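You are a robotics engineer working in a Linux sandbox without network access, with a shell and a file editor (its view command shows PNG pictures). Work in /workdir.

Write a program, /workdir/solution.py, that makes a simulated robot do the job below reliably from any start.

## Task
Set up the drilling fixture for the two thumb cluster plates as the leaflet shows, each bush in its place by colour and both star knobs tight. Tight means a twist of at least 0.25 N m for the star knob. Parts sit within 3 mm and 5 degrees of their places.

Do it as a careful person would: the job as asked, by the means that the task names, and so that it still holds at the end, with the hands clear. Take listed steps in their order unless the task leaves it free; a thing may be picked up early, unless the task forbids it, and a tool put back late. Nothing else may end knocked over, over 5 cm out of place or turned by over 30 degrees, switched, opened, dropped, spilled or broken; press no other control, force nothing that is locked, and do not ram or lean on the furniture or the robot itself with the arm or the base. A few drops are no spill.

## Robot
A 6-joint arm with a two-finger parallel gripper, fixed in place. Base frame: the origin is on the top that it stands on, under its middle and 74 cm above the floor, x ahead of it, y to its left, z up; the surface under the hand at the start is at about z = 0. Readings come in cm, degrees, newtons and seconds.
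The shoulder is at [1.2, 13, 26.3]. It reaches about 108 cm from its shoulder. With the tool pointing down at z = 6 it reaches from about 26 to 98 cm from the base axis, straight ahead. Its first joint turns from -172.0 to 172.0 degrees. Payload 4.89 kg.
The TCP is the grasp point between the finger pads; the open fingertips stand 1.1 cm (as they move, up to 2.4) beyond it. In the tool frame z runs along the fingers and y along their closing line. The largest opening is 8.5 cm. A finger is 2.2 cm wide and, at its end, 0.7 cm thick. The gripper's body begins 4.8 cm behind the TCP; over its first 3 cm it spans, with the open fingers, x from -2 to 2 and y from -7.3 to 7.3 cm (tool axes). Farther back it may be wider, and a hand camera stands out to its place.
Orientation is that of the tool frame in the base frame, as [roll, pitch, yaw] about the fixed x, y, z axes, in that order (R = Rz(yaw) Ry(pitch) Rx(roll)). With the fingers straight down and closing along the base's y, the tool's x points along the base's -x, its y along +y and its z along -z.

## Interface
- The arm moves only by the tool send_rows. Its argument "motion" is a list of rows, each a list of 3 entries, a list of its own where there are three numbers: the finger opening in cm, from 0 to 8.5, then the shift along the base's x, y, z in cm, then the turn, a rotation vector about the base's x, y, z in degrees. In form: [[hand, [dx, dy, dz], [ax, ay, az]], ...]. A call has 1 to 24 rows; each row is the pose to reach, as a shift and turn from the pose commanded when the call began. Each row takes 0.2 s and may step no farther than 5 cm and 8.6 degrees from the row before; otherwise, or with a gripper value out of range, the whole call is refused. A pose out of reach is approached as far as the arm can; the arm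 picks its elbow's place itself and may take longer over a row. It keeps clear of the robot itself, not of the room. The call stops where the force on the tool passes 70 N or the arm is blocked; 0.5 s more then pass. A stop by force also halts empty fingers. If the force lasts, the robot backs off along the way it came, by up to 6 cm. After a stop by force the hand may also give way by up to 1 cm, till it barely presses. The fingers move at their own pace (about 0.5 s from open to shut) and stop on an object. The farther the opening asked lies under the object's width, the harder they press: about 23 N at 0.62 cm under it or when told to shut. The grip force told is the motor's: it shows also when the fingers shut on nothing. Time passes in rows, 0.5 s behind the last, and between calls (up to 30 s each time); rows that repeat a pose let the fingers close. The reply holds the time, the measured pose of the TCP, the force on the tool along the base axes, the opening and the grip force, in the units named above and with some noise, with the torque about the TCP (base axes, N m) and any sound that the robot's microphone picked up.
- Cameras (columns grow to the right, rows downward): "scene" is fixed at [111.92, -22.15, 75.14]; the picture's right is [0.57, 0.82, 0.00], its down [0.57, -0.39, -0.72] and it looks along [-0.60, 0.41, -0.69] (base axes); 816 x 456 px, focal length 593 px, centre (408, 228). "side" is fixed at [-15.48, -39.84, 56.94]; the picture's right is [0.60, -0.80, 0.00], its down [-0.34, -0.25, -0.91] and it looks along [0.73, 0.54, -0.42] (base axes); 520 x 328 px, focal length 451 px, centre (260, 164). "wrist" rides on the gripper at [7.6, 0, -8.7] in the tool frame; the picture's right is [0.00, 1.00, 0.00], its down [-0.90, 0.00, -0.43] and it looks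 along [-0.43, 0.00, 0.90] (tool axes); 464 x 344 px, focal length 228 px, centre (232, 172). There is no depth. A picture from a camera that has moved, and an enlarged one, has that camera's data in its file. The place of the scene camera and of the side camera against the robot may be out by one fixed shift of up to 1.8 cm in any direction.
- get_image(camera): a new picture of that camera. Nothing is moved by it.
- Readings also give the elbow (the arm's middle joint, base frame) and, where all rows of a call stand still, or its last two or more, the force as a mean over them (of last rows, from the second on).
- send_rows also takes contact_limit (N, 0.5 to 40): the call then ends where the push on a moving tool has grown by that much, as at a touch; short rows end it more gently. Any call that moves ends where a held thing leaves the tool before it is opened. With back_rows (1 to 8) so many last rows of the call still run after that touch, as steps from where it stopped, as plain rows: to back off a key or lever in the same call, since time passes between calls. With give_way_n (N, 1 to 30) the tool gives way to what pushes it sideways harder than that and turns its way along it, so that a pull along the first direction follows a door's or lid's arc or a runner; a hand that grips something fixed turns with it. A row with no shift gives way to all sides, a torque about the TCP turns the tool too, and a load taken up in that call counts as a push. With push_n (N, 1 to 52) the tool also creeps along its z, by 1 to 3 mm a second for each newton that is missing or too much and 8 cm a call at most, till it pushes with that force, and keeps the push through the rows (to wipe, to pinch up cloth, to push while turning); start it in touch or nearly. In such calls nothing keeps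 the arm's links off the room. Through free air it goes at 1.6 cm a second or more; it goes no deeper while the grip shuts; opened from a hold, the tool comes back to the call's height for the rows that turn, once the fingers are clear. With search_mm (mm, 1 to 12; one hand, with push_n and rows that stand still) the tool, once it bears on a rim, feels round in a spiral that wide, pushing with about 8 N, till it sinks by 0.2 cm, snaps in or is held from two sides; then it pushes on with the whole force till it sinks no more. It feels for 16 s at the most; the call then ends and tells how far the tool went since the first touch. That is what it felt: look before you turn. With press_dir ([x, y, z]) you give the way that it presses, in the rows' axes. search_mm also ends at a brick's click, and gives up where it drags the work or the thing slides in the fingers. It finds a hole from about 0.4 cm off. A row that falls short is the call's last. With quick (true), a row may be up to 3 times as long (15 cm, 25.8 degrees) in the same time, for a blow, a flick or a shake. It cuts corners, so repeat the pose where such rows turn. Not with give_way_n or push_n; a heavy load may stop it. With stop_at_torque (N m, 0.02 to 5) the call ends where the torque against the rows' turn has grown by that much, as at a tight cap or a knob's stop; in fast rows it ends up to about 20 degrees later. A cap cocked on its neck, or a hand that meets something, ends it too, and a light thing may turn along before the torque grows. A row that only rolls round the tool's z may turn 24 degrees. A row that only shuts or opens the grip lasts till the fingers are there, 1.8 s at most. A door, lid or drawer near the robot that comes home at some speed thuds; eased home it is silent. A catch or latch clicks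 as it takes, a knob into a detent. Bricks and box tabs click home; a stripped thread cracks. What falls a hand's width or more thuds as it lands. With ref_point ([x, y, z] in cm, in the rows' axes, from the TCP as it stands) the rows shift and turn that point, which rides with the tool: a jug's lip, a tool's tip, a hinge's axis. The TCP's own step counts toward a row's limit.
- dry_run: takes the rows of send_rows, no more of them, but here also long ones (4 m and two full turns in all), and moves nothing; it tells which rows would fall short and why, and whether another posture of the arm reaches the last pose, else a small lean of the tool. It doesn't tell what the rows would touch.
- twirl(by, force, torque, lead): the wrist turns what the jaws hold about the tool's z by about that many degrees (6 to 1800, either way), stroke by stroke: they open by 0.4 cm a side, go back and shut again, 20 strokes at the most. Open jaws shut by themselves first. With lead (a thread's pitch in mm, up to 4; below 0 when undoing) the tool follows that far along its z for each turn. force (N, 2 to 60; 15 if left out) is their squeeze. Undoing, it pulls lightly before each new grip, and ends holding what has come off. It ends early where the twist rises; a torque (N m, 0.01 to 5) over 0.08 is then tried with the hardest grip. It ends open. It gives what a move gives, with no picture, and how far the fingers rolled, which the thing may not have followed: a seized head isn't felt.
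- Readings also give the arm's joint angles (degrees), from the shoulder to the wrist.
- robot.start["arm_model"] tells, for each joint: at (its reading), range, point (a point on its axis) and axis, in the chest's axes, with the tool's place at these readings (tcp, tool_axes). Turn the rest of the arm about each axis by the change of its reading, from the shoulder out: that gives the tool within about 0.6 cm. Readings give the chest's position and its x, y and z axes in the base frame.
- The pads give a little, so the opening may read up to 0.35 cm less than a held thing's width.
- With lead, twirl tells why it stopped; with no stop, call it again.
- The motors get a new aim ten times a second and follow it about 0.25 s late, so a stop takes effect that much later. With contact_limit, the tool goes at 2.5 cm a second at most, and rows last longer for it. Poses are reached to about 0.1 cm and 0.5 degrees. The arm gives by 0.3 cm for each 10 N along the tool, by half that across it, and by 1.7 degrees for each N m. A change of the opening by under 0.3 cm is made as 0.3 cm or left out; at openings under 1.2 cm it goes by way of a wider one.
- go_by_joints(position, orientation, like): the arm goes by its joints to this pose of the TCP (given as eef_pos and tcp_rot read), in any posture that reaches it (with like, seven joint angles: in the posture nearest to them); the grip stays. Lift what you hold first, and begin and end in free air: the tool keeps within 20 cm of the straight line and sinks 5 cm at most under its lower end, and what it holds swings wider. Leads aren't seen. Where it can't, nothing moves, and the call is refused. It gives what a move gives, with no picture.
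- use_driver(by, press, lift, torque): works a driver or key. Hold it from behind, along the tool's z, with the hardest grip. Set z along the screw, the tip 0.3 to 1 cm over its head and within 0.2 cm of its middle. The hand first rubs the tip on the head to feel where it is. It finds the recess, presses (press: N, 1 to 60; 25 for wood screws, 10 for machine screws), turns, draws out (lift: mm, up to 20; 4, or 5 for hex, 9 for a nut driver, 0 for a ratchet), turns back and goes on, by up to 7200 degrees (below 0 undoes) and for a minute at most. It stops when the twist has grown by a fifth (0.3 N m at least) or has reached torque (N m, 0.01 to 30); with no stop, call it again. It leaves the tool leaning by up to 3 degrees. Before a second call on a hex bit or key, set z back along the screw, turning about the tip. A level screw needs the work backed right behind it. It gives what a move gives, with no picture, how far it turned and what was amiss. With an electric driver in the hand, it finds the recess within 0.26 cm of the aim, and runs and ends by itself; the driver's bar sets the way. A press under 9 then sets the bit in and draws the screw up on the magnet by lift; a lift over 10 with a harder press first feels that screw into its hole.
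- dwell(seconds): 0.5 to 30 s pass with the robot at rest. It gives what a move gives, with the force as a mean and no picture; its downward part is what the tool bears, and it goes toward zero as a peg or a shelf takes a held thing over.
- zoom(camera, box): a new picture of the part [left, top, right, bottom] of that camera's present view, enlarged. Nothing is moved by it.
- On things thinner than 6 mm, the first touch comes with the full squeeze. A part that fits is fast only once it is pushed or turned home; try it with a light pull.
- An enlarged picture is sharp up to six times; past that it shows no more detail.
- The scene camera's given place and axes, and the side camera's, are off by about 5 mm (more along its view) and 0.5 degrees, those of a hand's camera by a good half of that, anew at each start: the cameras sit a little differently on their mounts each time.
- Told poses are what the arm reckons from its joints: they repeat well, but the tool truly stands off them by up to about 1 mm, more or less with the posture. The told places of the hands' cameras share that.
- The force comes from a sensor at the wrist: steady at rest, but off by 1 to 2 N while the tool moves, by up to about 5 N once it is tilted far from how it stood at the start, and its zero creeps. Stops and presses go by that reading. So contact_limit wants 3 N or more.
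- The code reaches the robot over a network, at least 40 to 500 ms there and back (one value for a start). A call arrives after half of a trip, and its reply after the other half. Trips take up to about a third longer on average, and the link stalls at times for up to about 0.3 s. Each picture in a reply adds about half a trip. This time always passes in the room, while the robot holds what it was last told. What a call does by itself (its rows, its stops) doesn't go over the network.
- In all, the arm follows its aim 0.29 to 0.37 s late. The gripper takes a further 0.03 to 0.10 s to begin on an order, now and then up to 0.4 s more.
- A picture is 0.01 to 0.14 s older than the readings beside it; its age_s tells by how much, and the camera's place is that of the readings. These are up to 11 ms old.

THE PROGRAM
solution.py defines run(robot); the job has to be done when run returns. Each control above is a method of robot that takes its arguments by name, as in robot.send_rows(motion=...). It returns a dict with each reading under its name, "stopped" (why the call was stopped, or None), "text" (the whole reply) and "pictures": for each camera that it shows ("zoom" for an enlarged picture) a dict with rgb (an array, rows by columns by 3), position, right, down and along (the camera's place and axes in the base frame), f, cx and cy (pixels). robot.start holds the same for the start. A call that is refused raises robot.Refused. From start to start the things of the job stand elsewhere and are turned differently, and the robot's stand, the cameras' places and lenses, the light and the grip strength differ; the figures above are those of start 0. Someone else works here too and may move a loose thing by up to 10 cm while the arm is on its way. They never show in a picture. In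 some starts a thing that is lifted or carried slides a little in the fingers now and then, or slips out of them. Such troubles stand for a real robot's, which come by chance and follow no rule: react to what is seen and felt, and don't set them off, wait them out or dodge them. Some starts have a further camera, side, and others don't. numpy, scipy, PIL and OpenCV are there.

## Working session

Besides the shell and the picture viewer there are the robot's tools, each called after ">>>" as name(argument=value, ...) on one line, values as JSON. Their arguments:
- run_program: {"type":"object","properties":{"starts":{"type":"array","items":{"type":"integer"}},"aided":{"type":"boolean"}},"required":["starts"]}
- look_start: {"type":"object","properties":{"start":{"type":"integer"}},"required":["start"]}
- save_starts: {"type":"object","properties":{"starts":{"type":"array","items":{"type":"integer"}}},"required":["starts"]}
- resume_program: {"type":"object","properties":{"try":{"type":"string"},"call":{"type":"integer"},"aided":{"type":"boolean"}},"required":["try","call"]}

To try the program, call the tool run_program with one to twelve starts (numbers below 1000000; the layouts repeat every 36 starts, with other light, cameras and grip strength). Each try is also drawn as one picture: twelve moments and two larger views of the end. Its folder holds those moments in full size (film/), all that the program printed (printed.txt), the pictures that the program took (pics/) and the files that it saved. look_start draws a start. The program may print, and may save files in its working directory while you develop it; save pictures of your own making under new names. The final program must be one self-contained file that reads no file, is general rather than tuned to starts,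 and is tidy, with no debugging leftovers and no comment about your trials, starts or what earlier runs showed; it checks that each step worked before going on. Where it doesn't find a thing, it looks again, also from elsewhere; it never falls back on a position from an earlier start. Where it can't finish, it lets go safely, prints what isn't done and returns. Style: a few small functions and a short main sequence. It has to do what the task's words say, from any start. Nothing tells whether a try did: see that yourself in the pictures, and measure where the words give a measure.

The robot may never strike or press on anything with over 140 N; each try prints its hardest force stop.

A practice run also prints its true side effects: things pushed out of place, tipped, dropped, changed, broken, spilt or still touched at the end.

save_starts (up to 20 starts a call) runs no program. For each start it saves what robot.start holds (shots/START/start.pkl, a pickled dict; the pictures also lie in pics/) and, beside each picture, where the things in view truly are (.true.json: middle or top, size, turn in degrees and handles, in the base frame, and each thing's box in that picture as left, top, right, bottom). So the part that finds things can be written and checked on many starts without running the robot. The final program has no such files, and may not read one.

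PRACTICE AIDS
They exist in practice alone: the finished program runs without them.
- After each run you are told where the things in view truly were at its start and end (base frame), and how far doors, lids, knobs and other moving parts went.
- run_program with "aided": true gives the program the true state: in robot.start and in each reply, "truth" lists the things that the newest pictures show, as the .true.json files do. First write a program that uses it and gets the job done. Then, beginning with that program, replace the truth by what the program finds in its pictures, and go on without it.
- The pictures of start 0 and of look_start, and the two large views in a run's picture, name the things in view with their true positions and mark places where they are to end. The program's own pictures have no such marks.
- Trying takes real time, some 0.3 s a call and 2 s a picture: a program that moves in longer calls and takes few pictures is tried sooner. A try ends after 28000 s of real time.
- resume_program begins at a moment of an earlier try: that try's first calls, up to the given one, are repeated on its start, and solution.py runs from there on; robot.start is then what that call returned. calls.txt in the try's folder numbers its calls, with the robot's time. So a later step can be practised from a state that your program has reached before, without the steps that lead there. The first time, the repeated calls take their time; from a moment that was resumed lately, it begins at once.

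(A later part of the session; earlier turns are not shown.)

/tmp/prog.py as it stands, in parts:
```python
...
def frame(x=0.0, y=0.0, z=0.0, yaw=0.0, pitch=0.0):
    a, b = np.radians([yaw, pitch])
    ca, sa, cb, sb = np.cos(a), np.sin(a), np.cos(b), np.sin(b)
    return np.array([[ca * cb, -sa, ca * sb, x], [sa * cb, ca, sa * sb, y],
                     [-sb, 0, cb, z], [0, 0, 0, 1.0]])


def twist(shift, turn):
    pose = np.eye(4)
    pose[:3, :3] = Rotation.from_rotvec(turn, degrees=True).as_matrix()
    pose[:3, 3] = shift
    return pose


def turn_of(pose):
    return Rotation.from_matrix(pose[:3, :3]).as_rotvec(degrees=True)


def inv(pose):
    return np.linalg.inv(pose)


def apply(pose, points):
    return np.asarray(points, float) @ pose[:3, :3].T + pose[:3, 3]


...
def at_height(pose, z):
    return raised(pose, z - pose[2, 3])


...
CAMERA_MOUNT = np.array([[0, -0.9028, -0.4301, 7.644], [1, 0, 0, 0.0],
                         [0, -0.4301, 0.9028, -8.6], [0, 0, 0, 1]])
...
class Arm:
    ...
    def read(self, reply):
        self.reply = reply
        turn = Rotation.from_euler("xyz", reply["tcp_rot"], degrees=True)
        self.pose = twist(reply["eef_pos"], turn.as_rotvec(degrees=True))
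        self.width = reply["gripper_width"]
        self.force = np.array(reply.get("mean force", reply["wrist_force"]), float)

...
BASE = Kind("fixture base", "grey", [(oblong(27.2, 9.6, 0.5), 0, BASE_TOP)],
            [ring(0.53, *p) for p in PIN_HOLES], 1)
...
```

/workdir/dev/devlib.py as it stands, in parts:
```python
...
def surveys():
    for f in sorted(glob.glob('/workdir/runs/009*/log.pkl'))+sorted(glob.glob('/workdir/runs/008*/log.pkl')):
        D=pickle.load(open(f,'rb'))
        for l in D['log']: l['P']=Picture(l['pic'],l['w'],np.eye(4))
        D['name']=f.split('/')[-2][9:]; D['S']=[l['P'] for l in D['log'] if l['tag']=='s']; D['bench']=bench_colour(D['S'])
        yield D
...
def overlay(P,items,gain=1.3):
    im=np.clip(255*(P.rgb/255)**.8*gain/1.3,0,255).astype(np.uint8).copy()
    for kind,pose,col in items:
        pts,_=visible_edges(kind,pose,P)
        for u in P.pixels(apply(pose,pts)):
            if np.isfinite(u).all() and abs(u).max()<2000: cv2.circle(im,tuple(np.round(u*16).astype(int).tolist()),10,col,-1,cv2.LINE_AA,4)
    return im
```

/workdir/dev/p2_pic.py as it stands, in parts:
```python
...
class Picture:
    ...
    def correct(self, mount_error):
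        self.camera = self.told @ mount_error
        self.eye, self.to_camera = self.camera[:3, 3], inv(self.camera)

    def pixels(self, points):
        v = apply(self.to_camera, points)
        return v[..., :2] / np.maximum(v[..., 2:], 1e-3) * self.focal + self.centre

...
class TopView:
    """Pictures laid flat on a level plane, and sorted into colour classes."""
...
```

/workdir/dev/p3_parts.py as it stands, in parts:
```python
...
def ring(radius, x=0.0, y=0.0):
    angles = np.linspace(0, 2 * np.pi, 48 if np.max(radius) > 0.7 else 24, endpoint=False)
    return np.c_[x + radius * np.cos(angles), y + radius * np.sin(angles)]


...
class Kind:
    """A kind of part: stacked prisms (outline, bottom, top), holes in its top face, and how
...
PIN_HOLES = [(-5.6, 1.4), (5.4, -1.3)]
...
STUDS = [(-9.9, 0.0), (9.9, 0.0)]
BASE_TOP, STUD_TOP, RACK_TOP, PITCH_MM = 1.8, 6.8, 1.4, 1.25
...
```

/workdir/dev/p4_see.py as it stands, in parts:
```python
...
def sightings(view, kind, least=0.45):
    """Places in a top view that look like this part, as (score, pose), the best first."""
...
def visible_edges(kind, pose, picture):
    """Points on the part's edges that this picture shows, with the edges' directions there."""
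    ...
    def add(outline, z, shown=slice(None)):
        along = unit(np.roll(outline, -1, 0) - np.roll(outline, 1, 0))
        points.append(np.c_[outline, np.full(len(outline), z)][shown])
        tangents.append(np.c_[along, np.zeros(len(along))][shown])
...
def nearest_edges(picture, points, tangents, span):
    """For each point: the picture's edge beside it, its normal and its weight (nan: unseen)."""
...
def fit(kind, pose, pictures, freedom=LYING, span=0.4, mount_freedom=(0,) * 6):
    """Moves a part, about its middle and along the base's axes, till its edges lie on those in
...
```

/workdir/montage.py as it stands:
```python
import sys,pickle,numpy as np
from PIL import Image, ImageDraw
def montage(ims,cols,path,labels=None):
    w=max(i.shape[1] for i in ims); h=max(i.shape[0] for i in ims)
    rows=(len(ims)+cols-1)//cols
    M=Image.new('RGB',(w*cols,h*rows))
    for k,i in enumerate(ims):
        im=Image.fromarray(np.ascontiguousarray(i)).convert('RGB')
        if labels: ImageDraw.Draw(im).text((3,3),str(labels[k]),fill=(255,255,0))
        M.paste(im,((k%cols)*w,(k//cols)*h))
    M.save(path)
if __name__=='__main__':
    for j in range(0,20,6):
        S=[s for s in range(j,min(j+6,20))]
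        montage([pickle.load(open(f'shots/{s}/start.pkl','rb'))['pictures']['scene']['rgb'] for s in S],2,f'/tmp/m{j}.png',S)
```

```bash
cd /workdir; cat dev/p2_pic.py dev/p3_parts.py dev/p4_see.py
```

```text
# ---------------------------------------------------------------- pictures

FOCAL, PICTURE = 227.5, np.array([464, 344])
CLEAR_ROWS = 205            # above this row the open fingers hide nothing


class Picture:
    """A picture of the hand camera, with the tool's pose and opening at that moment."""

    def __init__(self, data, opening, mount_error):
        self.rgb = data["rgb"].astype(np.float32)
        self.smooth = cv2.GaussianBlur(np.sqrt(self.rgb), (0, 0), 0.9)
        self.grain = 0.04 + 2.5 * np.median(length(self.smooth[::4, 1::4] - self.smooth[::4, ::4]))
        self.focal, self.centre = data["f"], np.array([data["cx"], data["cy"]]) - 0.5
        axes = Rotation.from_matrix(np.array([data["right"], data["down"], data["along"]]).T)
        self.told = twist(data["position"], axes.as_rotvec(degrees=True))
        self.tool = self.told @ inv(CAMERA_MOUNT)
        self.opening = opening
        self.correct(mount_error)

    def correct(self, mount_error):
        self.camera = self.told @ mount_error
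        self.eye, self.to_camera = self.camera[:3, 3], inv(self.camera)

    def pixels(self, points):
        v = apply(self.to_camera, points)
        return v[..., :2] / np.maximum(v[..., 2:], 1e-3) * self.focal + self.centre

    def inside(self, pixels, margin=1):
        size = np.array(self.rgb.shape[1::-1])
        return ((pixels >= margin) & (pixels <= size - 1 - margin)).all(-1)

    def shifted(self, point, z):
        """The point at height z that is seen where this one is."""
        return self.eye + (point - self.eye) * (z - self.eye[2]) / (point[2] - self.eye[2])

    def colours(self, points):
        u = self.pixels(points).astype(np.float32).reshape(-1, points.shape[-2], 2)
        return cv2.remap(self.rgb, u, None, cv2.INTER_LINEAR).reshape(points.shape)


def bench_colour(pictures):
    """The logarithm of the blue bench's colour in this light."""
    c = np.log(np.vstack([p.rgb[::3, ::3].reshape(-1, 3) for p in pictures]) + 4)
    blue = c[:, 2] - c[:, 0]
    return np.median(c[(blue > 0.22) & (blue < 0.9) & (c[:, 1] > 3.8)], axis=0)


def colour_classes(rgb, bench):
    """How well each colour fits each class, from 0 to 1; the bench serves as the reference."""
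    def over(value, limit, soft):
        return np.clip((value - limit) / soft + 0.5, 0, 1)
    red, green, blue = np.moveaxis(np.log(rgb + 4) - bench, -1, 0)
    warm = (red - blue) / (bench[2] - bench[0])         # 0 on the bench, 1 on neutral grey
    olive = green - (red + blue) / 2
    neutral = 1 - over(warm, 1.55, 0.3)
    dark = neutral * np.maximum(over(warm, 0.28, 0.2) * over(-green, 0.36, 0.2),
                                over(-green, 0.85, 0.3))
    coloured = (1 - neutral) * (1 - over(-green, 1.7, 0.4))
    yellow = coloured * over(olive, 0.115, 0.05)
    crimson = coloured * over(-olive, 0.17, 0.1)
    grey = neutral * over(warm, 0.48, 0.25) * (1 - dark)
    return {"dark": dark, "grey": grey, "yellow": yellow, "red": crimson,
            "gold": np.maximum(yellow, over(warm, 1.15, 0.2) * over(green, 0.3, 0.2)),
            "wood": np.clip(coloured - yellow - crimson, 0, 1),
            "bench": np.clip(neutral - dark - grey, 0, 1)}


class TopView:
    """Pictures laid flat on a level plane, and sorted into colour classes."""

    def __init__(self, pictures, bench, centre, size, scale):
        self.pictures, self.pose, self.scale = pictures, centre, scale
        self.size = np.round(np.array(size) * scale).astype(int)
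        points = self.points(np.stack(np.meshgrid(*map(np.arange, self.size)), -1))
        self.rgb = np.zeros(points.shape, np.float32)
        self.source = np.full(points.shape[:2], -1)
        steepest = np.full(points.shape[:2], 0.55)
        for i, picture in enumerate(pictures):
            steep = unit(picture.eye - points)[..., 2]
            take = picture.inside(picture.pixels(points)) & (steep > steepest)
            self.rgb[take] = picture.colours(points)[take]
            self.source[take], steepest[take] = i, steep[take]
        self.seen = (self.source >= 0).astype(np.float32)
        classes = colour_classes(cv2.GaussianBlur(self.rgb, (0, 0), 0.7), bench)
        self.classes = {name: (c * self.seen).astype(np.float32) for name, c in classes.items()}

    def points(self, cells):
        xy = (np.asarray(cells) - (self.size - 1) / 2) / self.scale
        return apply(self.pose, np.concatenate([xy, np.zeros_like(xy[..., :1])], -1))

    def cells(self, points):
        return apply(inv(self.pose), points)[..., :2] * self.scale + (self.size - 1) / 2


# ---------------------------------------------------------------- the parts

def ring(radius, x=0.0, y=0.0):
    angles = np.linspace(0, 2 * np.pi, 48 if np.max(radius) > 0.7 else 24, endpoint=False)
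    return np.c_[x + radius * np.cos(angles), y + radius * np.sin(angles)]


def oblong(long, wide, corner, x=0.0, y=0.0, spacing=0.25):
    """The outline of a rectangle with round corners, anticlockwise."""
    points = []
    for i, (sx, sy) in enumerate([(1, 1), (-1, 1), (-1, -1), (1, -1)]):
        angles = np.radians(90 * i + np.linspace(0, 90, 5))
        points += list(np.c_[sx * (long / 2 - corner) + corner * np.cos(angles),
                             sy * (wide / 2 - corner) + corner * np.sin(angles)])
    points = np.array(points + points[:1])
    run = np.r_[0, np.cumsum(length(np.diff(points, axis=0)))]
    at = np.linspace(0, run[-1], int(run[-1] / spacing), endpoint=False)
    return np.c_[x + np.interp(at, run, points[:, 0]), y + np.interp(at, run, points[:, 1])]


def star():
    angles = np.arange(0, 360, 3.0)
    radius = np.interp(abs(wrap(angles, 60)), [9, 12, 15, 18, 21, 24, 30],
                       [2.0, 1.965, 1.865, 1.755, 1.686, 1.641, 1.611])
    return radius[:, None] * np.c_[np.cos(np.radians(angles)), np.sin(np.radians(angles))]


class Kind:
    """A kind of part: stacked prisms (outline, bottom, top), holes in its top face, and how
    it is gripped. `order` is the order of its symmetry about z, 0 for a round part. `tip` is
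    the height over its foot to which the fingertips reach, `low` the least for their corners."""

    def __init__(self, name, colour, solids, holes, order, width=0.0, tip=0.0, low=0.0):
        self.name, self.colour, self.solids, self.holes = name, colour, solids, holes
        self.order, self.width, self.tip, self.low = order, width, tip, low
        self.height = solids[-1][2]
        self.outline = max((s[0] for s in solids), key=lambda o: length(o).max())
        self.half = self.outline.max(0)
        self.radius = length(self.outline).max()
        self.hull = np.vstack([np.c_[o, np.full(len(o), z)] for o, *zs in solids for z in zs])
        self.middle = np.array([0, 0, self.height / 2])


PIN_HOLES = [(-5.6, 1.4), (5.4, -1.3)]
GOLD_HOLES = [(-3.6, -1.3), (3.0, 1.3)]
BLACK_HOLES = [(-1.4, 1.3), (0.8, -1.3)]
KEY_HOLES = [(-3.5, 1.0), (-1.4, -0.9), (0.8, 1.0), (3.0, -0.9), (5.5, 1.2)]
STUDS = [(-9.9, 0.0), (9.9, 0.0)]
BASE_TOP, STUD_TOP, RACK_TOP, PITCH_MM = 1.8, 6.8, 1.4, 1.25

BASE = Kind("fixture base", "grey", [(oblong(27.2, 9.6, 0.5), 0, BASE_TOP)],
            [ring(0.53, *p) for p in PIN_HOLES], 1)
RACK = Kind("rack", "wood", [(oblong(16.0, 8.4, 0.5), 0, RACK_TOP)], [], 2)
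PIN = Kind("locating pin", "grey", [(ring(0.5), 0.15, 4.3), (ring(0.35), 4.79, 4.8)], [],
           0, 1.0, 2.8, 2.0)
BOARD = Kind("backing board", "wood", [(oblong(15.6, 5.6, 0.05), 0, 0.9)],
             [ring(0.545, *p) for p in PIN_HOLES], 1, 5.6, 0.22, 0.18)
PLATE = Kind("thumb cluster plate", "grey", [(oblong(15.6, 5.6, 0.8), 0, 0.3)],
             [ring(0.545, *p) for p in PIN_HOLES] + [oblong(1.4, 1.4, 0.02, *p) for p in KEY_HOLES],
             1, 5.6, -0.25, -0.5)
TEMPLATE = Kind("drill template", "red", [(oblong(15.6, 5.6, 0.4), 0, 1.0)],
                [ring(0.56, *p) for p in PIN_HOLES]
                + [ring(0.64, *p) for p in GOLD_HOLES + BLACK_HOLES], 1, 5.6, 0.22, 0.18)
BUSH_BODY = [(ring(0.59), 0, 0.8), (ring(0.98), 0.8, 1.9)]
GOLD_BUSH = Kind("gold bush", "gold", BUSH_BODY, [ring(0.41)], 0, 2.0, 1.0, 0.95)
BLACK_BUSH = Kind("black bush", "dark", BUSH_BODY, [ring(0.29)], 0, 2.0, 1.0, 0.95)
STRAP = Kind("clamp strap", "dark", [(oblong(6.4, 2.2, 0.3, spacing=0.2), 0, 1.0)], [ring(0.49)],
             2, 2.2, 0.22, 0.18)
WASHER = Kind("clamp washer", "grey", [(ring(1.125), 0, 0.4)], [ring(0.5)], 0, 2.3, -0.15, -0.35)
KNOB = Kind("star knob", "yellow", [(ring(1.1), 0, 1.3), (star(), 1.3, 2.6)], [], 6, 3.75, 1.3, 0.7)


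# ---------------------------------------------------------------- finding parts in pictures

def silhouette(kind, yaw, scale):
    """A filter that weighs a part's top face against a band around it."""
    half = int((kind.radius + 1.0) * scale)
    face, whole = np.zeros((2, 2 * half + 1, 2 * half + 1), np.uint8)

    def draw(image, outline, value):
        cells = outline @ frame(yaw=yaw)[:2, :2].T * scale + half
        cv2.fillPoly(image, [np.round(cells * 16).astype(np.int32)], value, shift=4)
    draw(whole, kind.outline, 1)
    draw(face, kind.outline, 1)
    for hole in kind.holes:
        draw(face, hole, 0)
    distance = cv2.distanceTransform(1 - whole, cv2.DIST_L2, 5) / scale
    band = (distance > 0.15) & (distance < 0.8)
    face = cv2.erode(face, np.ones((2, 2), np.uint8))
    return (face / face.sum()).astype(np.float32), (band / band.sum()).astype(np.float32)


def sightings(view, kind, least=0.45):
    """Places in a top view that look like this part, as (score, pose), the best first."""
    mask = view.classes[kind.colour]
    period = {0: 1, 1: 180, 2: 180, 6: 60}[kind.order]
    yaws = np.arange(0, period, 4 if kind.radius > 5 else 10)
    best, best_yaw = np.zeros_like(mask), np.zeros_like(mask)
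    for yaw in yaws:
        face, band = silhouette(kind, yaw, view.scale)
        score = cv2.filter2D(mask, -1, face - band, borderType=cv2.BORDER_CONSTANT)
        best_yaw[score > best] = yaw
        best = np.maximum(best, score)
    found = []
    while best.max() > least and len(found) < 12:
        row, column = np.unravel_index(best.argmax(), best.shape)
        pose = view.pose @ frame(yaw=best_yaw[row, column])
        pose[:3, 3] = view.points([column, row])
        found.append((float(best.max()), pose, view.pictures[max(view.source[row, column], 0)]))
        cv2.circle(best, (int(column), int(row)), int((kind.half[1] + 0.9) * view.scale), 0, -1)
    return found


def finger_boxes(opening):
    """Boxes (low corner, high corner) round the finger on the tool's +y side, and the palm."""
    y, tip = opening / 2, tip_reach(opening)
    return np.array([[(-1.1, y, tip - 3.8), (1.1, y + 0.7, tip)],
                     [(-0.8, y + 0.7, tip - 3.8), (0.8, y + 1.35, tip - 0.7)],
                     [(-1.5, y, tip - 6.2), (1.5, y + 3.1, tip - 3.5)],
                     [(-1.95, 0, -9.0), (1.95, 6.3 + opening / 8.5, tip - 6.2)]])


def behind_fingers(picture, points):
    eye, points = apply(inv(picture.tool), picture.eye), apply(inv(picture.tool), points)
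    points[:, 1] = abs(points[:, 1])
    boxes = finger_boxes(picture.opening)[:3] + np.array([-0.15, 0.15])[:, None]
    along = (boxes[None] - eye) / (points - eye + 1e-9)[:, None, None]
    enter, leave = along.min(2).max(2), along.max(2).min(2)
    return ((enter < leave) & (enter < 1) & (leave > 0)).any(1)


def visible_edges(kind, pose, picture):
    """Points on the part's edges that this picture shows, with the edges' directions there."""
    eye = apply(inv(pose), picture.eye)
    points, tangents = [], []

    def add(outline, z, shown=slice(None)):
        along = unit(np.roll(outline, -1, 0) - np.roll(outline, 1, 0))
        points.append(np.c_[outline, np.full(len(outline), z)][shown])
        tangents.append(np.c_[along, np.zeros(len(along))][shown])
    for outline, bottom, top in kind.solids:
        along = np.roll(outline, -1, 0) - np.roll(outline, 1, 0)
        facing = (unit(along[:, ::-1] * [1, -1]) * (eye[:2] - outline)).sum(1)
        wall = facing / length(eye) * (top - bottom) > 0.12
        if kind is not PIN or top == kind.height:
            add(outline, top, (facing > 0) | (eye[2] > top))
        add(outline, bottom, wall | (eye[2] < bottom))
        if kind.order == 0 and wall.any():
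            aside = np.degrees(np.arccos(min(1.0, outline[0, 0] / length(eye[:2]))))
            for side, z in product((-aside, aside), np.arange(bottom + 0.1, top, 0.15)):
                points.append([apply(frame(yaw=bearing(eye) + side), [outline[0, 0], 0, z])])
                tangents.append([[0, 0, 1.0]])
    for hole in kind.holes if eye[2] > kind.height else []:
        add(hole, kind.height)
    points, tangents = np.vstack(points), np.vstack(tangents)
    shown = ~behind_fingers(picture, apply(pose, points))
    rays = points[:, None] + unit(eye - points)[:, None] * np.arange(0.1, 4, 0.12)[:, None]
    for outline, bottom, top in kind.solids if len(kind.solids) > 1 else []:
        within = length(rays[..., :2]) < length(outline).min() - 0.03
        shown &= ~(within & (rays[..., 2] > bottom) & (rays[..., 2] < top)).any(1)
    return points[shown], tangents[shown]


def nearest_edges(picture, points, tangents, span):
    """For each point: the picture's edge beside it, its normal and its weight (nan: unseen)."""
    pixels = picture.pixels(points)
    normals = unit(picture.pixels(points + 0.01 * tangents) - pixels)[:, ::-1] * [1, -1]
    reach = max(2.5, span * picture.focal / length(points - picture.eye).mean())
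    steps = np.arange(-np.ceil(reach) - 1, np.ceil(reach) + 1.1, 0.5)
    lines = pixels[:, None] + steps[:, None] * normals[:, None]
    profile = np.stack([map_coordinates(picture.smooth[..., c], lines.T[::-1], order=1).T
                        for c in range(3)], -1)
    slope, steps = length(profile[:, 2:] - profile[:, :-2]), steps[1:-1]
    peak = (slope[:, 1:-1] >= slope[:, :-2]) & (slope[:, 1:-1] > slope[:, 2:])
    merit = peak * np.sqrt(slope[:, 1:-1]) * np.exp(-0.7 * (steps[1:-1] / reach) ** 2)
    row, at = np.arange(len(points)), merit.argmax(1) + 1
    before, strength, after = slope[row, at - 1], slope[row, at], slope[row, at + 1]
    offset = steps[at] + 0.25 * (before - after) / np.minimum(before - 2 * strength + after, -1e-6)
    weight = np.clip((strength - picture.grain) / (2 * picture.grain), 0, 1) * peak[row, at - 1]
    weight[~picture.inside(pixels, 3)] = np.nan
    return pixels + offset[:, None] * normals, normals, weight


LYING = (1, 1, 0, 0, 0, 10)             # how freely a fit may shift (cm) and turn (degrees)
FREE = (0.5, 0.5, 0.5, 6, 6, 6)


def fit(kind, pose, pictures, freedom=LYING, span=0.4, mount_freedom=(0,) * 6):
    """Moves a part, about its middle and along the base's axes, till its edges lie on those in
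    the pictures. Returns its pose and the share of its edges that were found there."""
    centre = frame(*apply(pose, kind.middle))
    mount = inv(pictures[0].told) @ pictures[0].camera
    spread = np.r_[freedom, mount_freedom].astype(float)
    free = np.flatnonzero(spread)

    def settle(x):
        change = np.zeros(12)
        change[free] = x * spread[free]
        for picture in pictures if any(mount_freedom) else []:
            picture.correct(mount @ twist(change[6:9], change[9:]))
        return centre @ twist(change[:3], change[3:6]) @ inv(centre) @ pose

    def misses(x, seen):
        moved = settle(x)
        return np.concatenate([((p.pixels(apply(moved, points)) - edges) * normals).sum(1)
                               for p, points, edges, normals, _ in seen])
    x, share = np.zeros(len(free)), 0.0
    for span in span * np.array([1, 0.7, 0.45, 0.25, 0.12, 0.08]):
        moved, seen = settle(x), []
        for p in pictures:
            points, tangents = visible_edges(kind, moved, p)
            if len(points):
                seen.append((p, points, *nearest_edges(
                    p, apply(moved, points), tangents @ moved[:3, :3].T, span)))
        weights = np.concatenate([s[4] for s in seen] + [[]])
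        if np.isfinite(weights).sum() < 12:
            return pose, 0.0
        pixel = length(centre[:3, 3] - pictures[0].eye) / pictures[0].focal
        miss = misses(x, seen)
        slopes = np.array([misses(x + 1e-3 * e, seen) - miss for e in np.eye(len(x))]).T / 1e-3
        step = np.zeros(len(x))
        for soft in np.array([0.8, 0.5, 0.3, 0.3]) * max(span / pixel, 2.0):
            w = np.nan_to_num(weights) / (1 + ((miss + slopes @ step) / soft) ** 2) ** 2
            w *= (pixel / 0.05) ** 2 / max(1.0, len(w) / 100)
            step = -np.linalg.solve(slopes.T @ (w[:, None] * slopes) + 0.05 * np.eye(len(x)),
                                    slopes.T @ (w * miss) + 0.05 * x)
        x = x + step
        share = np.nanmean(weights * (abs(miss + slopes @ step) < max(1.0, 0.035 / pixel)))
    return settle(x), share
```

```bash
cd /workdir; cat dev/devlib.py dev/e3.py dev/c3.py
```

```text
import pickle,glob,sys,json
sys.path.append('/workdir')
from montage import montage
src=''.join(open(f).read() for f in sorted(glob.glob('/workdir/dev/p[0-9]_*.py')))
open('/tmp/prog.py','w').write(src); sys.path.append('/tmp')
from prog import *
np.set_printoptions(precision=2,suppress=True,linewidth=200)
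COL=dict(dark=(0,0,0),grey=(200,200,200),yellow=(255,255,0),red=(255,0,0),wood=(160,100,30),bench=(60,110,200))
def paint(C): return np.clip(sum(C[k][...,None]*np.array(v) for k,v in COL.items()),0,255).astype(np.uint8)
def surveys():
    for f in sorted(glob.glob('/workdir/runs/009*/log.pkl'))+sorted(glob.glob('/workdir/runs/008*/log.pkl')):
        D=pickle.load(open(f,'rb'))
        for l in D['log']: l['P']=Picture(l['pic'],l['w'],np.eye(4))
        D['name']=f.split('/')[-2][9:]; D['S']=[l['P'] for l in D['log'] if l['tag']=='s']; D['bench']=bench_colour(D['S'])
        yield D
KINDS={'backing board':BOARD,'thumb cluster plate':PLATE,'drill template':TEMPLATE,'clamp strap':STRAP,'clamp washer':WASHER,'locating pin':PIN,'wide drill bush':GOLD_BUSH,'narrow drill bush':BLACK_BUSH,'star knob':KNOB}
def overlay(P,items,gain=1.3):
    im=np.clip(255*(P.rgb/255)**.8*gain/1.3,0,255).astype(np.uint8).copy()
    for kind,pose,col in items:
        pts,_=visible_edges(kind,pose,P)
        for u in P.pixels(apply(pose,pts)):
            if np.isfinite(u).all() and abs(u).max()<2000: cv2.circle(im,tuple(np.round(u*16).astype(int).tolist()),10,col,-1,cv2.LINE_AA,4)
    return im

import pickle
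def run(robot):
    arm=Arm(robot); log=[]
    def shot(tag,box=None,target=None,z=None):
        if target is not None:
            v=apply(inv(arm.pose@CAMERA_MOUNT),target); u=v[:2]/v[2]*227.5+[232,172]
            h=np.array([232,172])/z; u=np.clip(u,h,[464,344]-h); box=[float(x) for x in (*(u-h),*(u+h))]
        pic=robot.zoom(camera='wrist',box=box)['pictures']['zoom']
        log.append(dict(tag=tag,pic=pic,tool=arm.pose,w=arm.width))
    def view(P,dist,yaw,lean,v=110):
        R=frame(yaw=yaw,pitch=lean)@DOWN; C=R@CAMERA_MOUNT
        d=C[:3,:3]@unit(np.array([0,(v-172)/227.5,1])); T=R.copy(); T[:3,3]=np.array(P)-dist*d-C[:3,3]
        return T
    def best(P,dist,yaw,leans,v=110):
        for l in leans:
            T=view(P,dist,yaw,l,v)
            if in_reach(T,1.5): break
        return T
    def go(T):
        s=arm.move(T)
        if s: print('STOP',s)
        if length(arm.pose[:3,3]-T[:3,3])>.5: print('short',T[:3,3],arm.pose[:3,3],posture(T),arm.reply['text'][:600]); arm.aim=arm.pose
    c=robot.start['pictures']['scene']; aim=c['position']-c['along']*c['position'][2]/c['along'][2]
    things=robot.start['truth']
    pins=sorted([t for t in things if 'pin' in t['name']],key=lambda t:np.hypot(*t['centre'][:2]))
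    F=frame(*pins[0]['centre'][:2],0,pins[0]['yaw'])@frame(-22,-2); fy=pins[0]['yaw']
    arm.move(at_height(arm.aim,40),rest=0)
    go(best(aim,50,bearing(aim-SHOULDER),range(10,-40,-5)))
    shot('first',[0,0,464,344]); shot('s',[0,0,276,205]); shot('s',[188,0,464,205])
    for x in (-24,2,28):
        go(best(apply(F,[x,0,0]),44,fy,range(10,-40,-5),102))
        shot('s',[0,0,276,205]); shot('s',[188,0,464,205])
    # close looks at some parts
    for t in sorted(things,key=lambda t:-np.hypot(*t['centre'][:2])):
        if True:
            P=np.array(t['centre'],float); big=t['size'][0]>10
            go(best(P,27 if big else 22,bearing(P-SHOULDER),[25] if 'plate' in t['name'] else range(5,-45,-5)))
            shot(t['name'],target=P,z=2 if big else 3)
    go(view(apply(F,[15,23,4]),22,fy+90,-10)); shot('leaflet',target=apply(F,[15.5,23,4]),z=3)
    shot('leaflet2',[0,0,464,344])
    for yaw,lean,d in ((90,20,24),(0,0,30),(-70,0,20)):
        go(view(apply(F,[0,0,1.8]),d,fy+yaw,lean,130))
        for x in (-7,7): shot('base',target=apply(F,[x,0,1.8]),z=2.3)
    pickle.dump(dict(log=log,truth=things,F=F),open('log.pkl','wb'))
from devlib import *
import time
E={}
for D in surveys():
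    t=time.time()
    first=[l['P'] for l in D['log'][:3]]
    aim=first[0].eye.copy(); 
    V=TopView(first[1:]+first[:1],D['bench'],frame(*(aim[:2]),1.8),(110,110),3)
    S=sightings(V,BASE); 
    pose=at_height(S[0][1],0)
    B=[l['P'] for l in D['log'] if l['tag']=='base']
    pose,sh0=fit(BASE,pose,[S[0][2]],span=1.0)
    R=[fit(BASE,pose@frame(yaw=a),B,span=.8) for a in (0,180)]
    R=[]
    for a in (0,180):
        for p in B: p.correct(np.eye(4))
        T,sh=fit(BASE,pose@frame(yaw=a),B,(1,1,.2,0,0,3),.8,(.3,.3,.3,.4,.4,.4)); 
        T,sh=fit(BASE,T,B,(1,1,.2,0,0,3),.2,(.3,.3,.3,.4,.4,.4)); M=inv(B[0].told)@B[0].camera
        R.append((sh,T,M))
    sh,T,M=max(R,key=lambda r:r[0])
    print(D['name'],[round(s[0],2) for s in S],round(sh0,2),[round(float(r[0]),3) for r in R],(inv(D['F'])@T)[:3,3],turn_of(inv(D['F'])@T)[2].round(1),M[:3,3],turn_of(M),round(time.time()-t,1),round(B[0].grain,2))
    E[D['name']]=(T,M)
pickle.dump(E,open('cal.pkl','wb'))
```

View /workdir/start0/pics/000_scene.png

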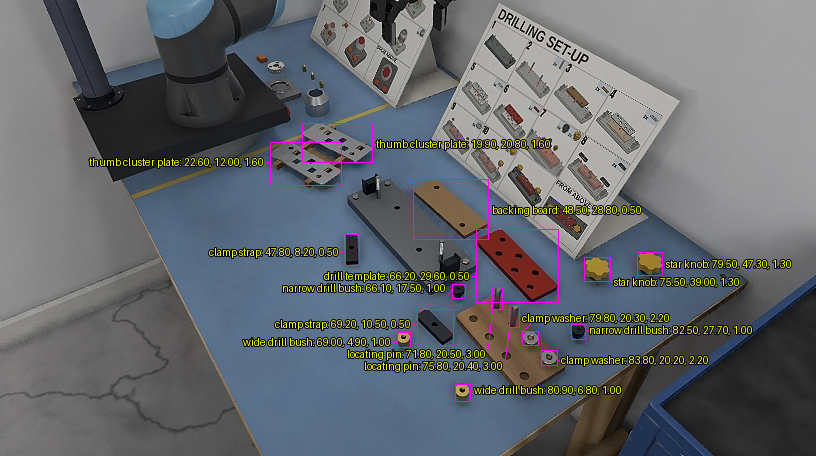

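```bash
cd /workdir; cat montage.py; cat tr.py; ls runs; ls shots/0 shots/0/pics; python3 -c "
import json
d=json.load(open('shots/0/pics/000_scene.true.json'))
for t in (d if isinstance(d,list) else d['things']): print(t)
"; cd dev; python3 c3.py
```

```text
import sys,pickle,numpy as np
from PIL import Image, ImageDraw
def montage(ims,cols,path,labels=None):
    w=max(i.shape[1] for i in ims); h=max(i.shape[0] for i in ims)
    rows=(len(ims)+cols-1)//cols
    M=Image.new('RGB',(w*cols,h*rows))
    for k,i in enumerate(ims):
        im=Image.fromarray(np.ascontiguousarray(i)).convert('RGB')
        if labels: ImageDraw.Draw(im).text((3,3),str(labels[k]),fill=(255,255,0))
        M.paste(im,((k%cols)*w,(k//cols)*h))
    M.save(path)
if __name__=='__main__':
    for j in range(0,20,6):
        S=[s for s in range(j,min(j+6,20))]
        montage([pickle.load(open(f'shots/{s}/start.pkl','rb'))['pictures']['scene']['rgb'] for s in S],2,f'/tmp/m{j}.png',S)
import json,glob,sys,numpy as np
def truth(s):
    T={}
    for f in glob.glob(f'shots/{s}/pics/*.true.json'):
        for t in json.load(open(f))['things']:
            T[(t['name'],tuple(t['centre']))]=t
    return list(T.values())
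if __name__=='__main__':
  for s in range(20):
    T=truth(s)
    print(s,len(T),'; '.join(f"{t['name'].replace('drill ','').replace('clamp ','').replace('thumb cluster ','').replace('locating ','').replace('star ','').replace('backing ','').replace(' bush','')} r{np.hypot(*t['centre'][:2]):.0f} z{t['centre'][2]}"+(f" TILT{t['tilt']} {t['size']}" if t['tilt'] else '') for t in sorted(T,key=lambda t:t['name'])))
  import collections
  print(collections.Counter((t['name'],tuple(t['size'])) for s in range(20) for t in truth(s)))
  print(set(k for s in range(20) for t in truth(s) for k in t))
002_start0
003_start17
004_start0
005_start0
006_start0
007_start0
008_start12
008_start14
008_start2
009_start10
009_start13
009_start16
009_start17
009_start4
009_start5
009_start6
009_start8
shots/0:
pics
start.pkl

shots/0/pics:
000_scene.json
000_scene.png
000_scene.true.json
000_side.json
000_side.png
000_side.true.json
000_wrist.json
000_wrist.png
000_wrist.true.json
{'name': 'backing board', 'centre': [48.5, 28.8, 0.5], 'size': [15.6, 5.6, 0.9], 'yaw': 2.0, 'tilt': 0, 'foot_top_z': [0.0, 0.9], 'box': [413, 179, 488, 239]}
{'name': 'thumb cluster plate', 'centre': [22.6, 12.0, 1.6], 'size': [15.6, 5.6, 0.3], 'yaw': 16.0, 'tilt': 0, 'foot_top_z': [1.4, 1.7], 'box': [270, 142, 341, 185]}
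{'name': 'thumb cluster plate', 'centre': [19.9, 20.8, 1.6], 'size': [15.6, 5.6, 0.3], 'yaw': 18.0, 'tilt': 0, 'foot_top_z': [1.4, 1.7], 'box': [302, 123, 372, 162]}
{'name': 'drill template', 'centre': [66.2, 29.6, 0.5], 'size': [15.6, 5.6, 1.0], 'yaw': 177.0, 'tilt': 0, 'foot_top_z': [0.0, 1.0], 'box': [476, 229, 558, 302]}
{'name': 'wide drill bush', 'centre': [69.0, 4.9, 1.0], 'size': [2.0, 2.0, 1.9], 'yaw': -164.0, 'tilt': 0, 'foot_top_z': [0.0, 1.9], 'box': [397, 332, 410, 347]}
{'name': 'narrow drill bush', 'centre': [66.1, 17.5, 1.0], 'size': [2.0, 2.0, 1.9], 'yaw': 165.0, 'tilt': 0, 'foot_top_z': [0.0, 1.9], 'box': [452, 284, 465, 298]}
{'name': 'narrow drill bush', 'centre': [82.5, 27.7, 1.0], 'size': [2.0, 2.0, 1.9], 'yaw': 157.0, 'tilt': 0, 'foot_top_z': [0.0, 1.9], 'box': [571, 324, 585, 339]}
{'name': 'wide drill bush', 'centre': [80.9, 6.8, 1.0], 'size': [2.0, 2.0, 1.9], 'yaw': -9.0, 'tilt': 0, 'foot_top_z': [0.0, 1.9], 'box': [455, 384, 470, 401]}
{'name': 'locating pin', 'centre': [71.8, 20.5, 3.0], 'size': [1.0, 1.0, 4.8], 'yaw': -1.0, 'tilt': 0, 'foot_top_z': [0.6, 5.4], 'box': [492, 287, 502, 309]}
{'name': 'clamp strap', 'centre': [47.8, 8.2, 0.5], 'size': [6.4, 2.2, 1.0], 'yaw': 151.0, 'tilt': 0, 'foot_top_z': [0.0, 1.0], 'box': [345, 234, 359, 265]}
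{'name': 'clamp washer', 'centre': [79.8, 20.3, 2.2], 'size': [2.3, 2.3, 0.4], 'yaw': -1.0, 'tilt': 0, 'foot_top_z': [2.0, 2.4], 'box': [522, 331, 538, 345]}
{'name': 'locating pin', 'centre': [75.8, 20.4, 3.0], 'size': [1.0, 1.0, 4.8], 'yaw': -1.0, 'tilt': 0, 'foot_top_z': [0.6, 5.4], 'box': [509, 305, 519, 327]}
{'name': 'clamp strap', 'centre': [69.2, 10.5, 0.5], 'size': [6.4, 2.2, 1.0], 'yaw': -176.0, 'tilt': 0, 'foot_top_z': [0.0, 1.0], 'box': [417, 309, 453, 345]}
{'name': 'clamp washer', 'centre': [83.8, 20.2, 2.2], 'size': [2.3, 2.3, 0.4], 'yaw': -1.0, 'tilt': 0, 'foot_top_z': [2.0, 2.4], 'box': [541, 350, 557, 365]}
{'name': 'star knob', 'centre': [75.5, 39.0, 1.3], 'size': [3.9, 3.8, 2.6], 'yaw': 83.0, 'tilt': 0, 'foot_top_z': [0.0, 2.6], 'box': [584, 257, 610, 281]}
{'name': 'star knob', 'centre': [79.5, 47.3, 1.3], 'size': [3.9, 3.8, 2.6], 'yaw': 12.0, 'tilt': 0, 'foot_top_z': [0.0, 2.6], 'box': [637, 252, 662, 275]}
10 [0.91, 0.58, 0.58, 0.53, 0.52, 0.52, 0.51, 0.47, 0.47, 0.46, 0.46] 0.73 [0.838, 0.739] [ 2.07  0.78 -0.26] 0.4 [ 0.09 -0.1  -0.48] [-0.26 -0.16 -0.18] 0.7 0.21
13 [0.92, 0.6, 0.59, 0.58, 0.57, 0.57, 0.56, 0.53, 0.48, 0.47, 0.46, 0.45] 0.81 [0.773, 0.885] [ 1.97  0.74 -0.17] -0.1 [-0.12 -0.1  -0.3 ] [ 0.1  -0.02  0.2 ] 0.7 0.12
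16 [0.88, 0.6, 0.59, 0.58, 0.55, 0.52, 0.47, 0.47, 0.46] 0.89 [0.773, 0.903] [ 2.1   0.76 -0.25] -0.2 [-0.   -0.05 -0.03] [ 0.07  0.17 -0.16] 0.7 0.11
17 [0.79, 0.52, 0.49, 0.48, 0.48, 0.47, 0.47, 0.45, 0.45] 0.71 [0.892, 0.768] [2.   0.89 0.1 ] 0.9 [-0.15 -0.17  0.3 ] [ 0.04  0.11 -0.78] 0.7 0.13
4 [0.94, 0.58, 0.58, 0.56, 0.54, 0.46] 0.87 [0.739, 0.85] [ 2.88  0.66 -0.11] -2.1 [-0.08  0.06 -0.15] [-0.1  -0.21  0.07] 0.7 0.14
5 [0.93, 0.62, 0.55, 0.49, 0.46, 0.45] 0.89 [0.921, 0.8] [-0.25  6.44 -0.39] -4.5 [ 0.02 -0.18 -0.38] [-0.08 -0.08  0.53] 0.6 0.09
6 [0.94, 0.62, 0.58, 0.55, 0.54, 0.54, 0.49, 0.48] 0.96 [0.899, 0.772] [ 2.02  0.82 -0.22] 0.4 [ 0.19  0.12 -0.  ] [ 0.22  0.13 -0.28] 0.7 0.1
8 [0.9, 0.78, 0.64, 0.6, 0.57, 0.56, 0.56, 0.55, 0.53, 0.51, 0.49, 0.46] 0.93 [0.754, 0.892] [ 1.96  0.75 -0.28] -0.5 [-0.05 -0.31  0.27] [-0.03 -0.03  0.28] 0.6 0.09
12 [0.84, 0.58, 0.58, 0.49] 0.65 [0.772, 0.894] [ 2.06  0.76 -0.2 ] -0.1 [-0.16 -0.15 -0.51] [-0.3  -0.23  0.22] 0.7 0.1
14 [0.92, 0.68, 0.65, 0.58, 0.54, 0.51, 0.46, 0.46] 0.88 [0.618, 0.591] [2.27 1.16 0.15] 0.7 [0.34 0.01 0.05] [ 0.31 -0.51 -0.6 ] 0.6 0.15
2 [0.57, 0.53, 0.51, 0.49, 0.48, 0.47, 0.45] 0.3 [0.0, 0.0] [ 32.18 -40.92   0.  ] 179.7 [ 0. -0. -0.] [ 0. -0.  0.] 0.2 0.1
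```

```bash
cd /workdir/dev; cat > c4.py <<'E'
from devlib import *
E=pickle.load(open('cal.pkl','rb'))
ims=[]
for D in surveys():
    B=[l for l in D['log'] if l['tag']=='base']
    print(D['name'],[round(l['pic']['f'],1) for l in D['log'][:1]],B[0]['pic']['f'],(inv(B[0]['tool'])@B[0]['P'].told)[:3,3],turn_of(inv(B[0]['tool']@CAMERA_MOUNT)@B[0]['P'].told),B[0]['pic'].get('age_s'))
    if D['name'] in('14',):
        T,M=E[D['name']]
        for l in B:
            l['P'].correct(M); ims.append(overlay(l['P'],[(BASE,T,(255,0,0))]))
montage(ims,3,'/tmp/a.png')
E
python3 c4.py
```

```text
10 [227.5] 523.3 [ 7.62 -0.07 -8.61] [ 0.03 -0.05  0.01] 0.029
13 [227.5] 523.1 [ 7.64 -0.   -8.6 ] [0.04 0.01 0.03] 0.085
16 [227.5] 523.1 [ 7.58 -0.02 -8.64] [ 0.15 -0.05 -0.06] 0.026
17 [227.5] 523.1 [ 7.58  0.04 -8.65] [ 0.18 -0.08 -0.14] 0.044
4 [227.5] 523.1 [ 7.63 -0.04 -8.62] [-0.02 -0.01  0.06] 0.054
5 [227.5] 523.3 [ 7.58  0.05 -8.57] [ 0.12  0.07 -0.04] 0.019
6 [227.5] 523.1 [ 7.62 -0.03 -8.63] [-0.05  0.06  0.05] 0.105
8 [227.5] 523.1 [ 7.56 -0.03 -8.63] [ 0.05  0.05 -0.06] 0.042
12 [227.5] 523.1 [ 7.59 -0.05 -8.61] [-0.02 -0.02  0.07] 0.045
14 [227.5] 523.1 [ 7.65  0.   -8.6 ] [-0.02  0.01  0.08] 0.055
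2 [227.5] 523.1 [ 7.61  0.02 -8.51] [-0.08  0.05  0.05] 0.049
```

View /tmp/a.png

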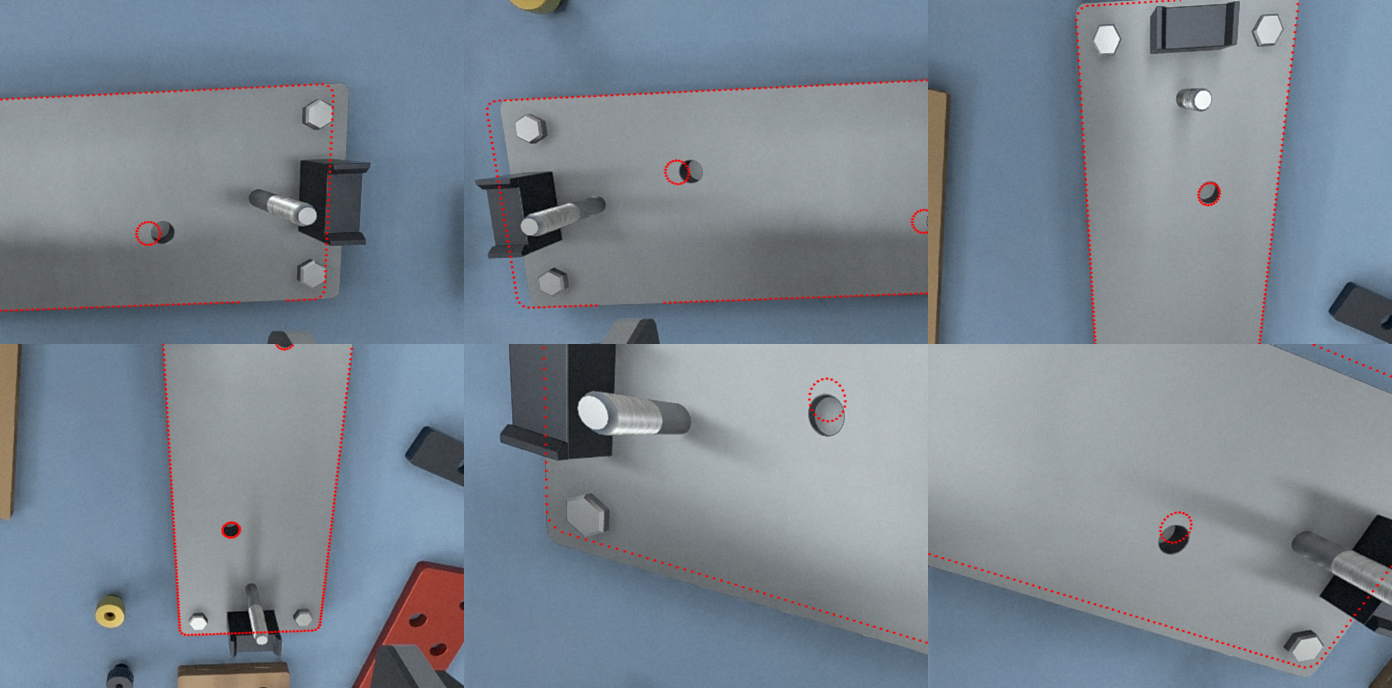

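```bash
cd /workdir/dev; python3 - <<'E'
import re
s=open('p3_parts.py').read()
s=s.replace("""        self.middle = np.array([0, 0, self.height / 2])
""","""        self.middle = np.array([0, 0, self.height / 2])
        self.marks = [(hole, self.height) for hole in holes]
""")
s=s.replace("""RACK = Kind(""","""BASE.marks += [(ring(0.31, *p), STUD_TOP) for p in STUDS]
RACK = Kind(""")
open('p3_parts.py','w').write(s)
s=open('p4_see.py').read()
s=s.replace("""    for hole in kind.holes if eye[2] > kind.height else []:
        add(hole, kind.height)
""","""    for outline, z in kind.marks:
        add(outline, z, np.full(len(outline), eye[2] > z))
""")
open('p4_see.py','w').write(s)
E
cat > c5.py <<'E'
from devlib import *
import time
def calibrate(pose,views):
    pictures=sum(views,[])
    for p in pictures: p.correct(np.eye(4))
    corners=BASE.hull[::25]
    seen=[]
    for v in views:
        T=pose
        for span in (.9,.5): T,sh=fit(BASE,T,v,(1,1,.5,0,0,5),span)
        seen.append(apply(inv(v[0].told),apply(T,corners)))
    def misses(x):
        M=twist(x[3:6],x[6:]); T=pose@frame(*x[:2],0,x[2])
        return np.r_[np.concatenate([(apply(inv(v[0].told@M),apply(T,corners))-s).ravel() for v,s in zip(views,seen)]),x[3:]*1.0]
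    x=least_squares(misses,np.zeros(9)).x
    for p in pictures: p.correct(twist(x[3:6],x[6:]))
    T=pose@frame(*x[:2],0,x[2])
    for span in (.25,.12): T,sh=fit(BASE,T,pictures,(1,1,0,0,0,3),span,(.3,.3,.3,.4,.4,.4))
    return sh,T,inv(pictures[0].told)@pictures[0].camera
if __name__=='__main__':
  E={}
  for D in surveys():
    t=time.time()
    V=TopView(D['S'],D['bench'],at_height(D['F'],1.8),(90,90),3)
    S=sightings(V,BASE); 
    pose=at_height(S[0][1],0)
    B=[l['P'] for l in D['log'] if l['tag']=='base']
    pose,sh0=fit(BASE,pose,[S[0][2]],span=1.0)
    R=[calibrate(pose@frame(yaw=a),[B[0:2],B[2:4],B[4:6]]) for a in (0,180)]
    sh,T,M=max(R,key=lambda r:r[0])
    print(D['name'],round(sh0,2),[round(float(r[0]),3) for r in R],(inv(D['F'])@T)[:3,3],turn_of(inv(D['F'])@T)[2].round(1),M[:3,3],turn_of(M),round(time.time()-t,1),round(B[0].grain,2))
    E[D['name']]=(T,M)
  pickle.dump(E,open('cal.pkl','wb'))
E
python3 c5.py
cat > c6.py <<'E'
from devlib import *
# residuals by feature, to refine the base model
E=pickle.load(open('cal.pkl','rb'))
obs=[];names=[]
for D in surveys():
    T,M=E[D['name']]; names.append(D['name'])
    for l in D['log']:
        if l['tag']!='base': continue
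        P=l['P']; P.correct(M)
        pts,tan=visible_edges(BASE,T,P)
        e,n,w=nearest_edges(P,apply(T,pts),tan@T[:3,:3].T,.1)
        ok=np.nan_to_num(w)>.5
        obs.append((len(names)-1,P,pts[ok],e[ok],n[ok]))
def deform(p,q):
    p=p.copy(); out=(abs(p[:,0])>13)|(abs(p[:,1])>4.2); stud=p[:,2]>6; hole=~out&~stud; top=out&(p[:,2]>1); bot=out&~top
    o=p.copy()
    o[top,0]*=1+q[0]/13.6; o[top,1]*=1+q[1]/4.8; o[bot,0]*=1+q[0]/13.6; o[bot,1]*=1+q[1]/4.8
    o[top|hole,2]+=q[2]
    for k,(c,s) in enumerate(zip(PIN_HOLES,(-1,1))):
        m=hole&(p[:,0]*s>0); o[m,:2]+=q[3+2*k:5+2*k]+(p[m,:2]-c)/.53*q[7]
    for c,s in zip(STUDS,(-1,1)):
        m=stud&(p[:,0]*s>0); o[m,0]+=s*q[8]; o[m,:2]+=(p[m,:2]-c)/.31*q[9]; o[m,2]+=q[10]
    return o
N=len(names)
def res(x):
    q=x[:11]; r=[]
    for i,P,pts,e,n in obs:
        y=x[11+9*i:20+9*i]; T,M=E[names[i]]
        P.correct(M@twist(y[3:6],y[6:])); 
        r.append(((P.pixels(apply(T@frame(*y[:2],0,y[2]),deform(pts,q)))-e)*n).sum(1))
    return np.concatenate(r)
s=least_squares(res,np.zeros(11+9*N),loss='cauchy',f_scale=.5,max_nfev=12)
np.set_printoptions(precision=3)
print(s.x[:11],np.median(abs(s.fun)))
for i in range(N):
    M=E[names[i]][1]@twist(s.x[14+9*i:17+9*i],s.x[17+9*i:20+9*i]); print(names[i],s.x[11+9*i:14+9*i],M[:3,3],turn_of(M))
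E
time python3 c6.py
```

```text
10 0.43 [0.855, 0.734] [2.07 0.82 0.  ] 0.5 [ 0.06 -0.01 -0.7 ] [-0.2  -0.02 -0.26] 1.0 0.21
13 0.83 [0.884, 0.755] [1.96 0.78 0.  ] 0.2 [-0.17 -0.09 -0.45] [ 0.01  0.16 -0.02] 1.1 0.12
16 0.88 [0.874, 0.771] [2.08 0.81 0.  ] -0.0 [-0.06 -0.02 -0.27] [-0.04  0.38 -0.31] 1.0 0.11
17 0.77 [0.872, 0.777] [2.01 0.88 0.  ] 1.1 [-0.15 -0.22  0.4 ] [ 0.    0.09 -1.01] 1.0 0.13
4 0.78 [0.727, 0.859] [2.88 0.69 0.  ] -1.9 [-0.11  0.08 -0.24] [-0.13 -0.07 -0.12] 1.0 0.14
5 0.57 [0.701, 0.78] [-0.33  6.5   0.  ] -4.0 [-0.1  -0.1  -0.75] [-0.16  0.33  0.16] 0.9 0.09
6 0.86 [0.896, 0.795] [ 2.    0.85 -0.  ] 0.4 [ 0.16  0.13 -0.2 ] [ 0.11  0.22 -0.25] 1.0 0.1
8 0.93 [0.796, 0.733] [1.93 0.81 0.  ] -0.3 [-0.1  -0.24 -0.03] [-0.03  0.17  0.17] 1.0 0.09
12 0.67 [0.858, 0.742] [2.05 0.81 0.  ] 0.4 [-0.2  -0.09 -0.7 ] [-0.3  -0.02 -0.18] 1.0 0.1
14 0.88 [0.61, 0.618] [2.64 0.85 0.  ] -179.9 [-0.06 -0.24  0.14] [ 0.44 -0.49  0.05] 1.0 0.15
2 0.66 [0.879, 0.745] [ 4.37 -0.5   0.  ] 0.6 [-0.24  0.16 -1.07] [ 0.14 -0.03 -0.77] 1.0 0.1
[-0.014 -0.025 -0.09   0.009  0.003 -0.009  0.002 -0.002 -0.095 -0.002  0.01 ] 0.19562605094078694
10 [-0.002 -0.037 -0.646] [ 0.077 -0.039 -0.522] [-0.172 -0.18   0.36 ]
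13 [-0.002 -0.014  0.166] [-0.15  -0.096 -0.283] [ 0.094  0.125 -0.216]
16 [ 0.005 -0.025 -0.064] [-0.036 -0.023 -0.103] [ 0.065  0.298 -0.251]
17 [ 0.012 -0.046 -0.789] [-0.109 -0.205  0.578] [ 0.138 -0.139 -0.265]
4 [-0.001 -0.014  0.133] [-0.098  0.088 -0.065] [-0.009 -0.104 -0.28 ]
5 [-0.058 -0.046  0.568] [-0.005 -0.131 -0.614] [-0.15   0.219 -0.46 ]
6 [ 0.004 -0.031 -0.386] [ 0.161  0.119 -0.038] [0.17  0.128 0.126]
8 [-0.008 -0.     0.629] [-0.124 -0.289  0.147] [-0.059  0.292 -0.45 ]
12 [ 0.007 -0.049 -0.881] [-0.165 -0.139 -0.52 ] [-0.303 -0.265  0.671]
14 [0.019 0.023 0.402] [-0.064 -0.277  0.32 ] [ 0.472 -0.418 -0.359]
2 [-0.012 -0.037 -0.295] [-0.262  0.135 -0.901] [ 0.18  -0.073 -0.478]
real	0m13.618s
user	0m15.856s
sys	0m0.240s
```

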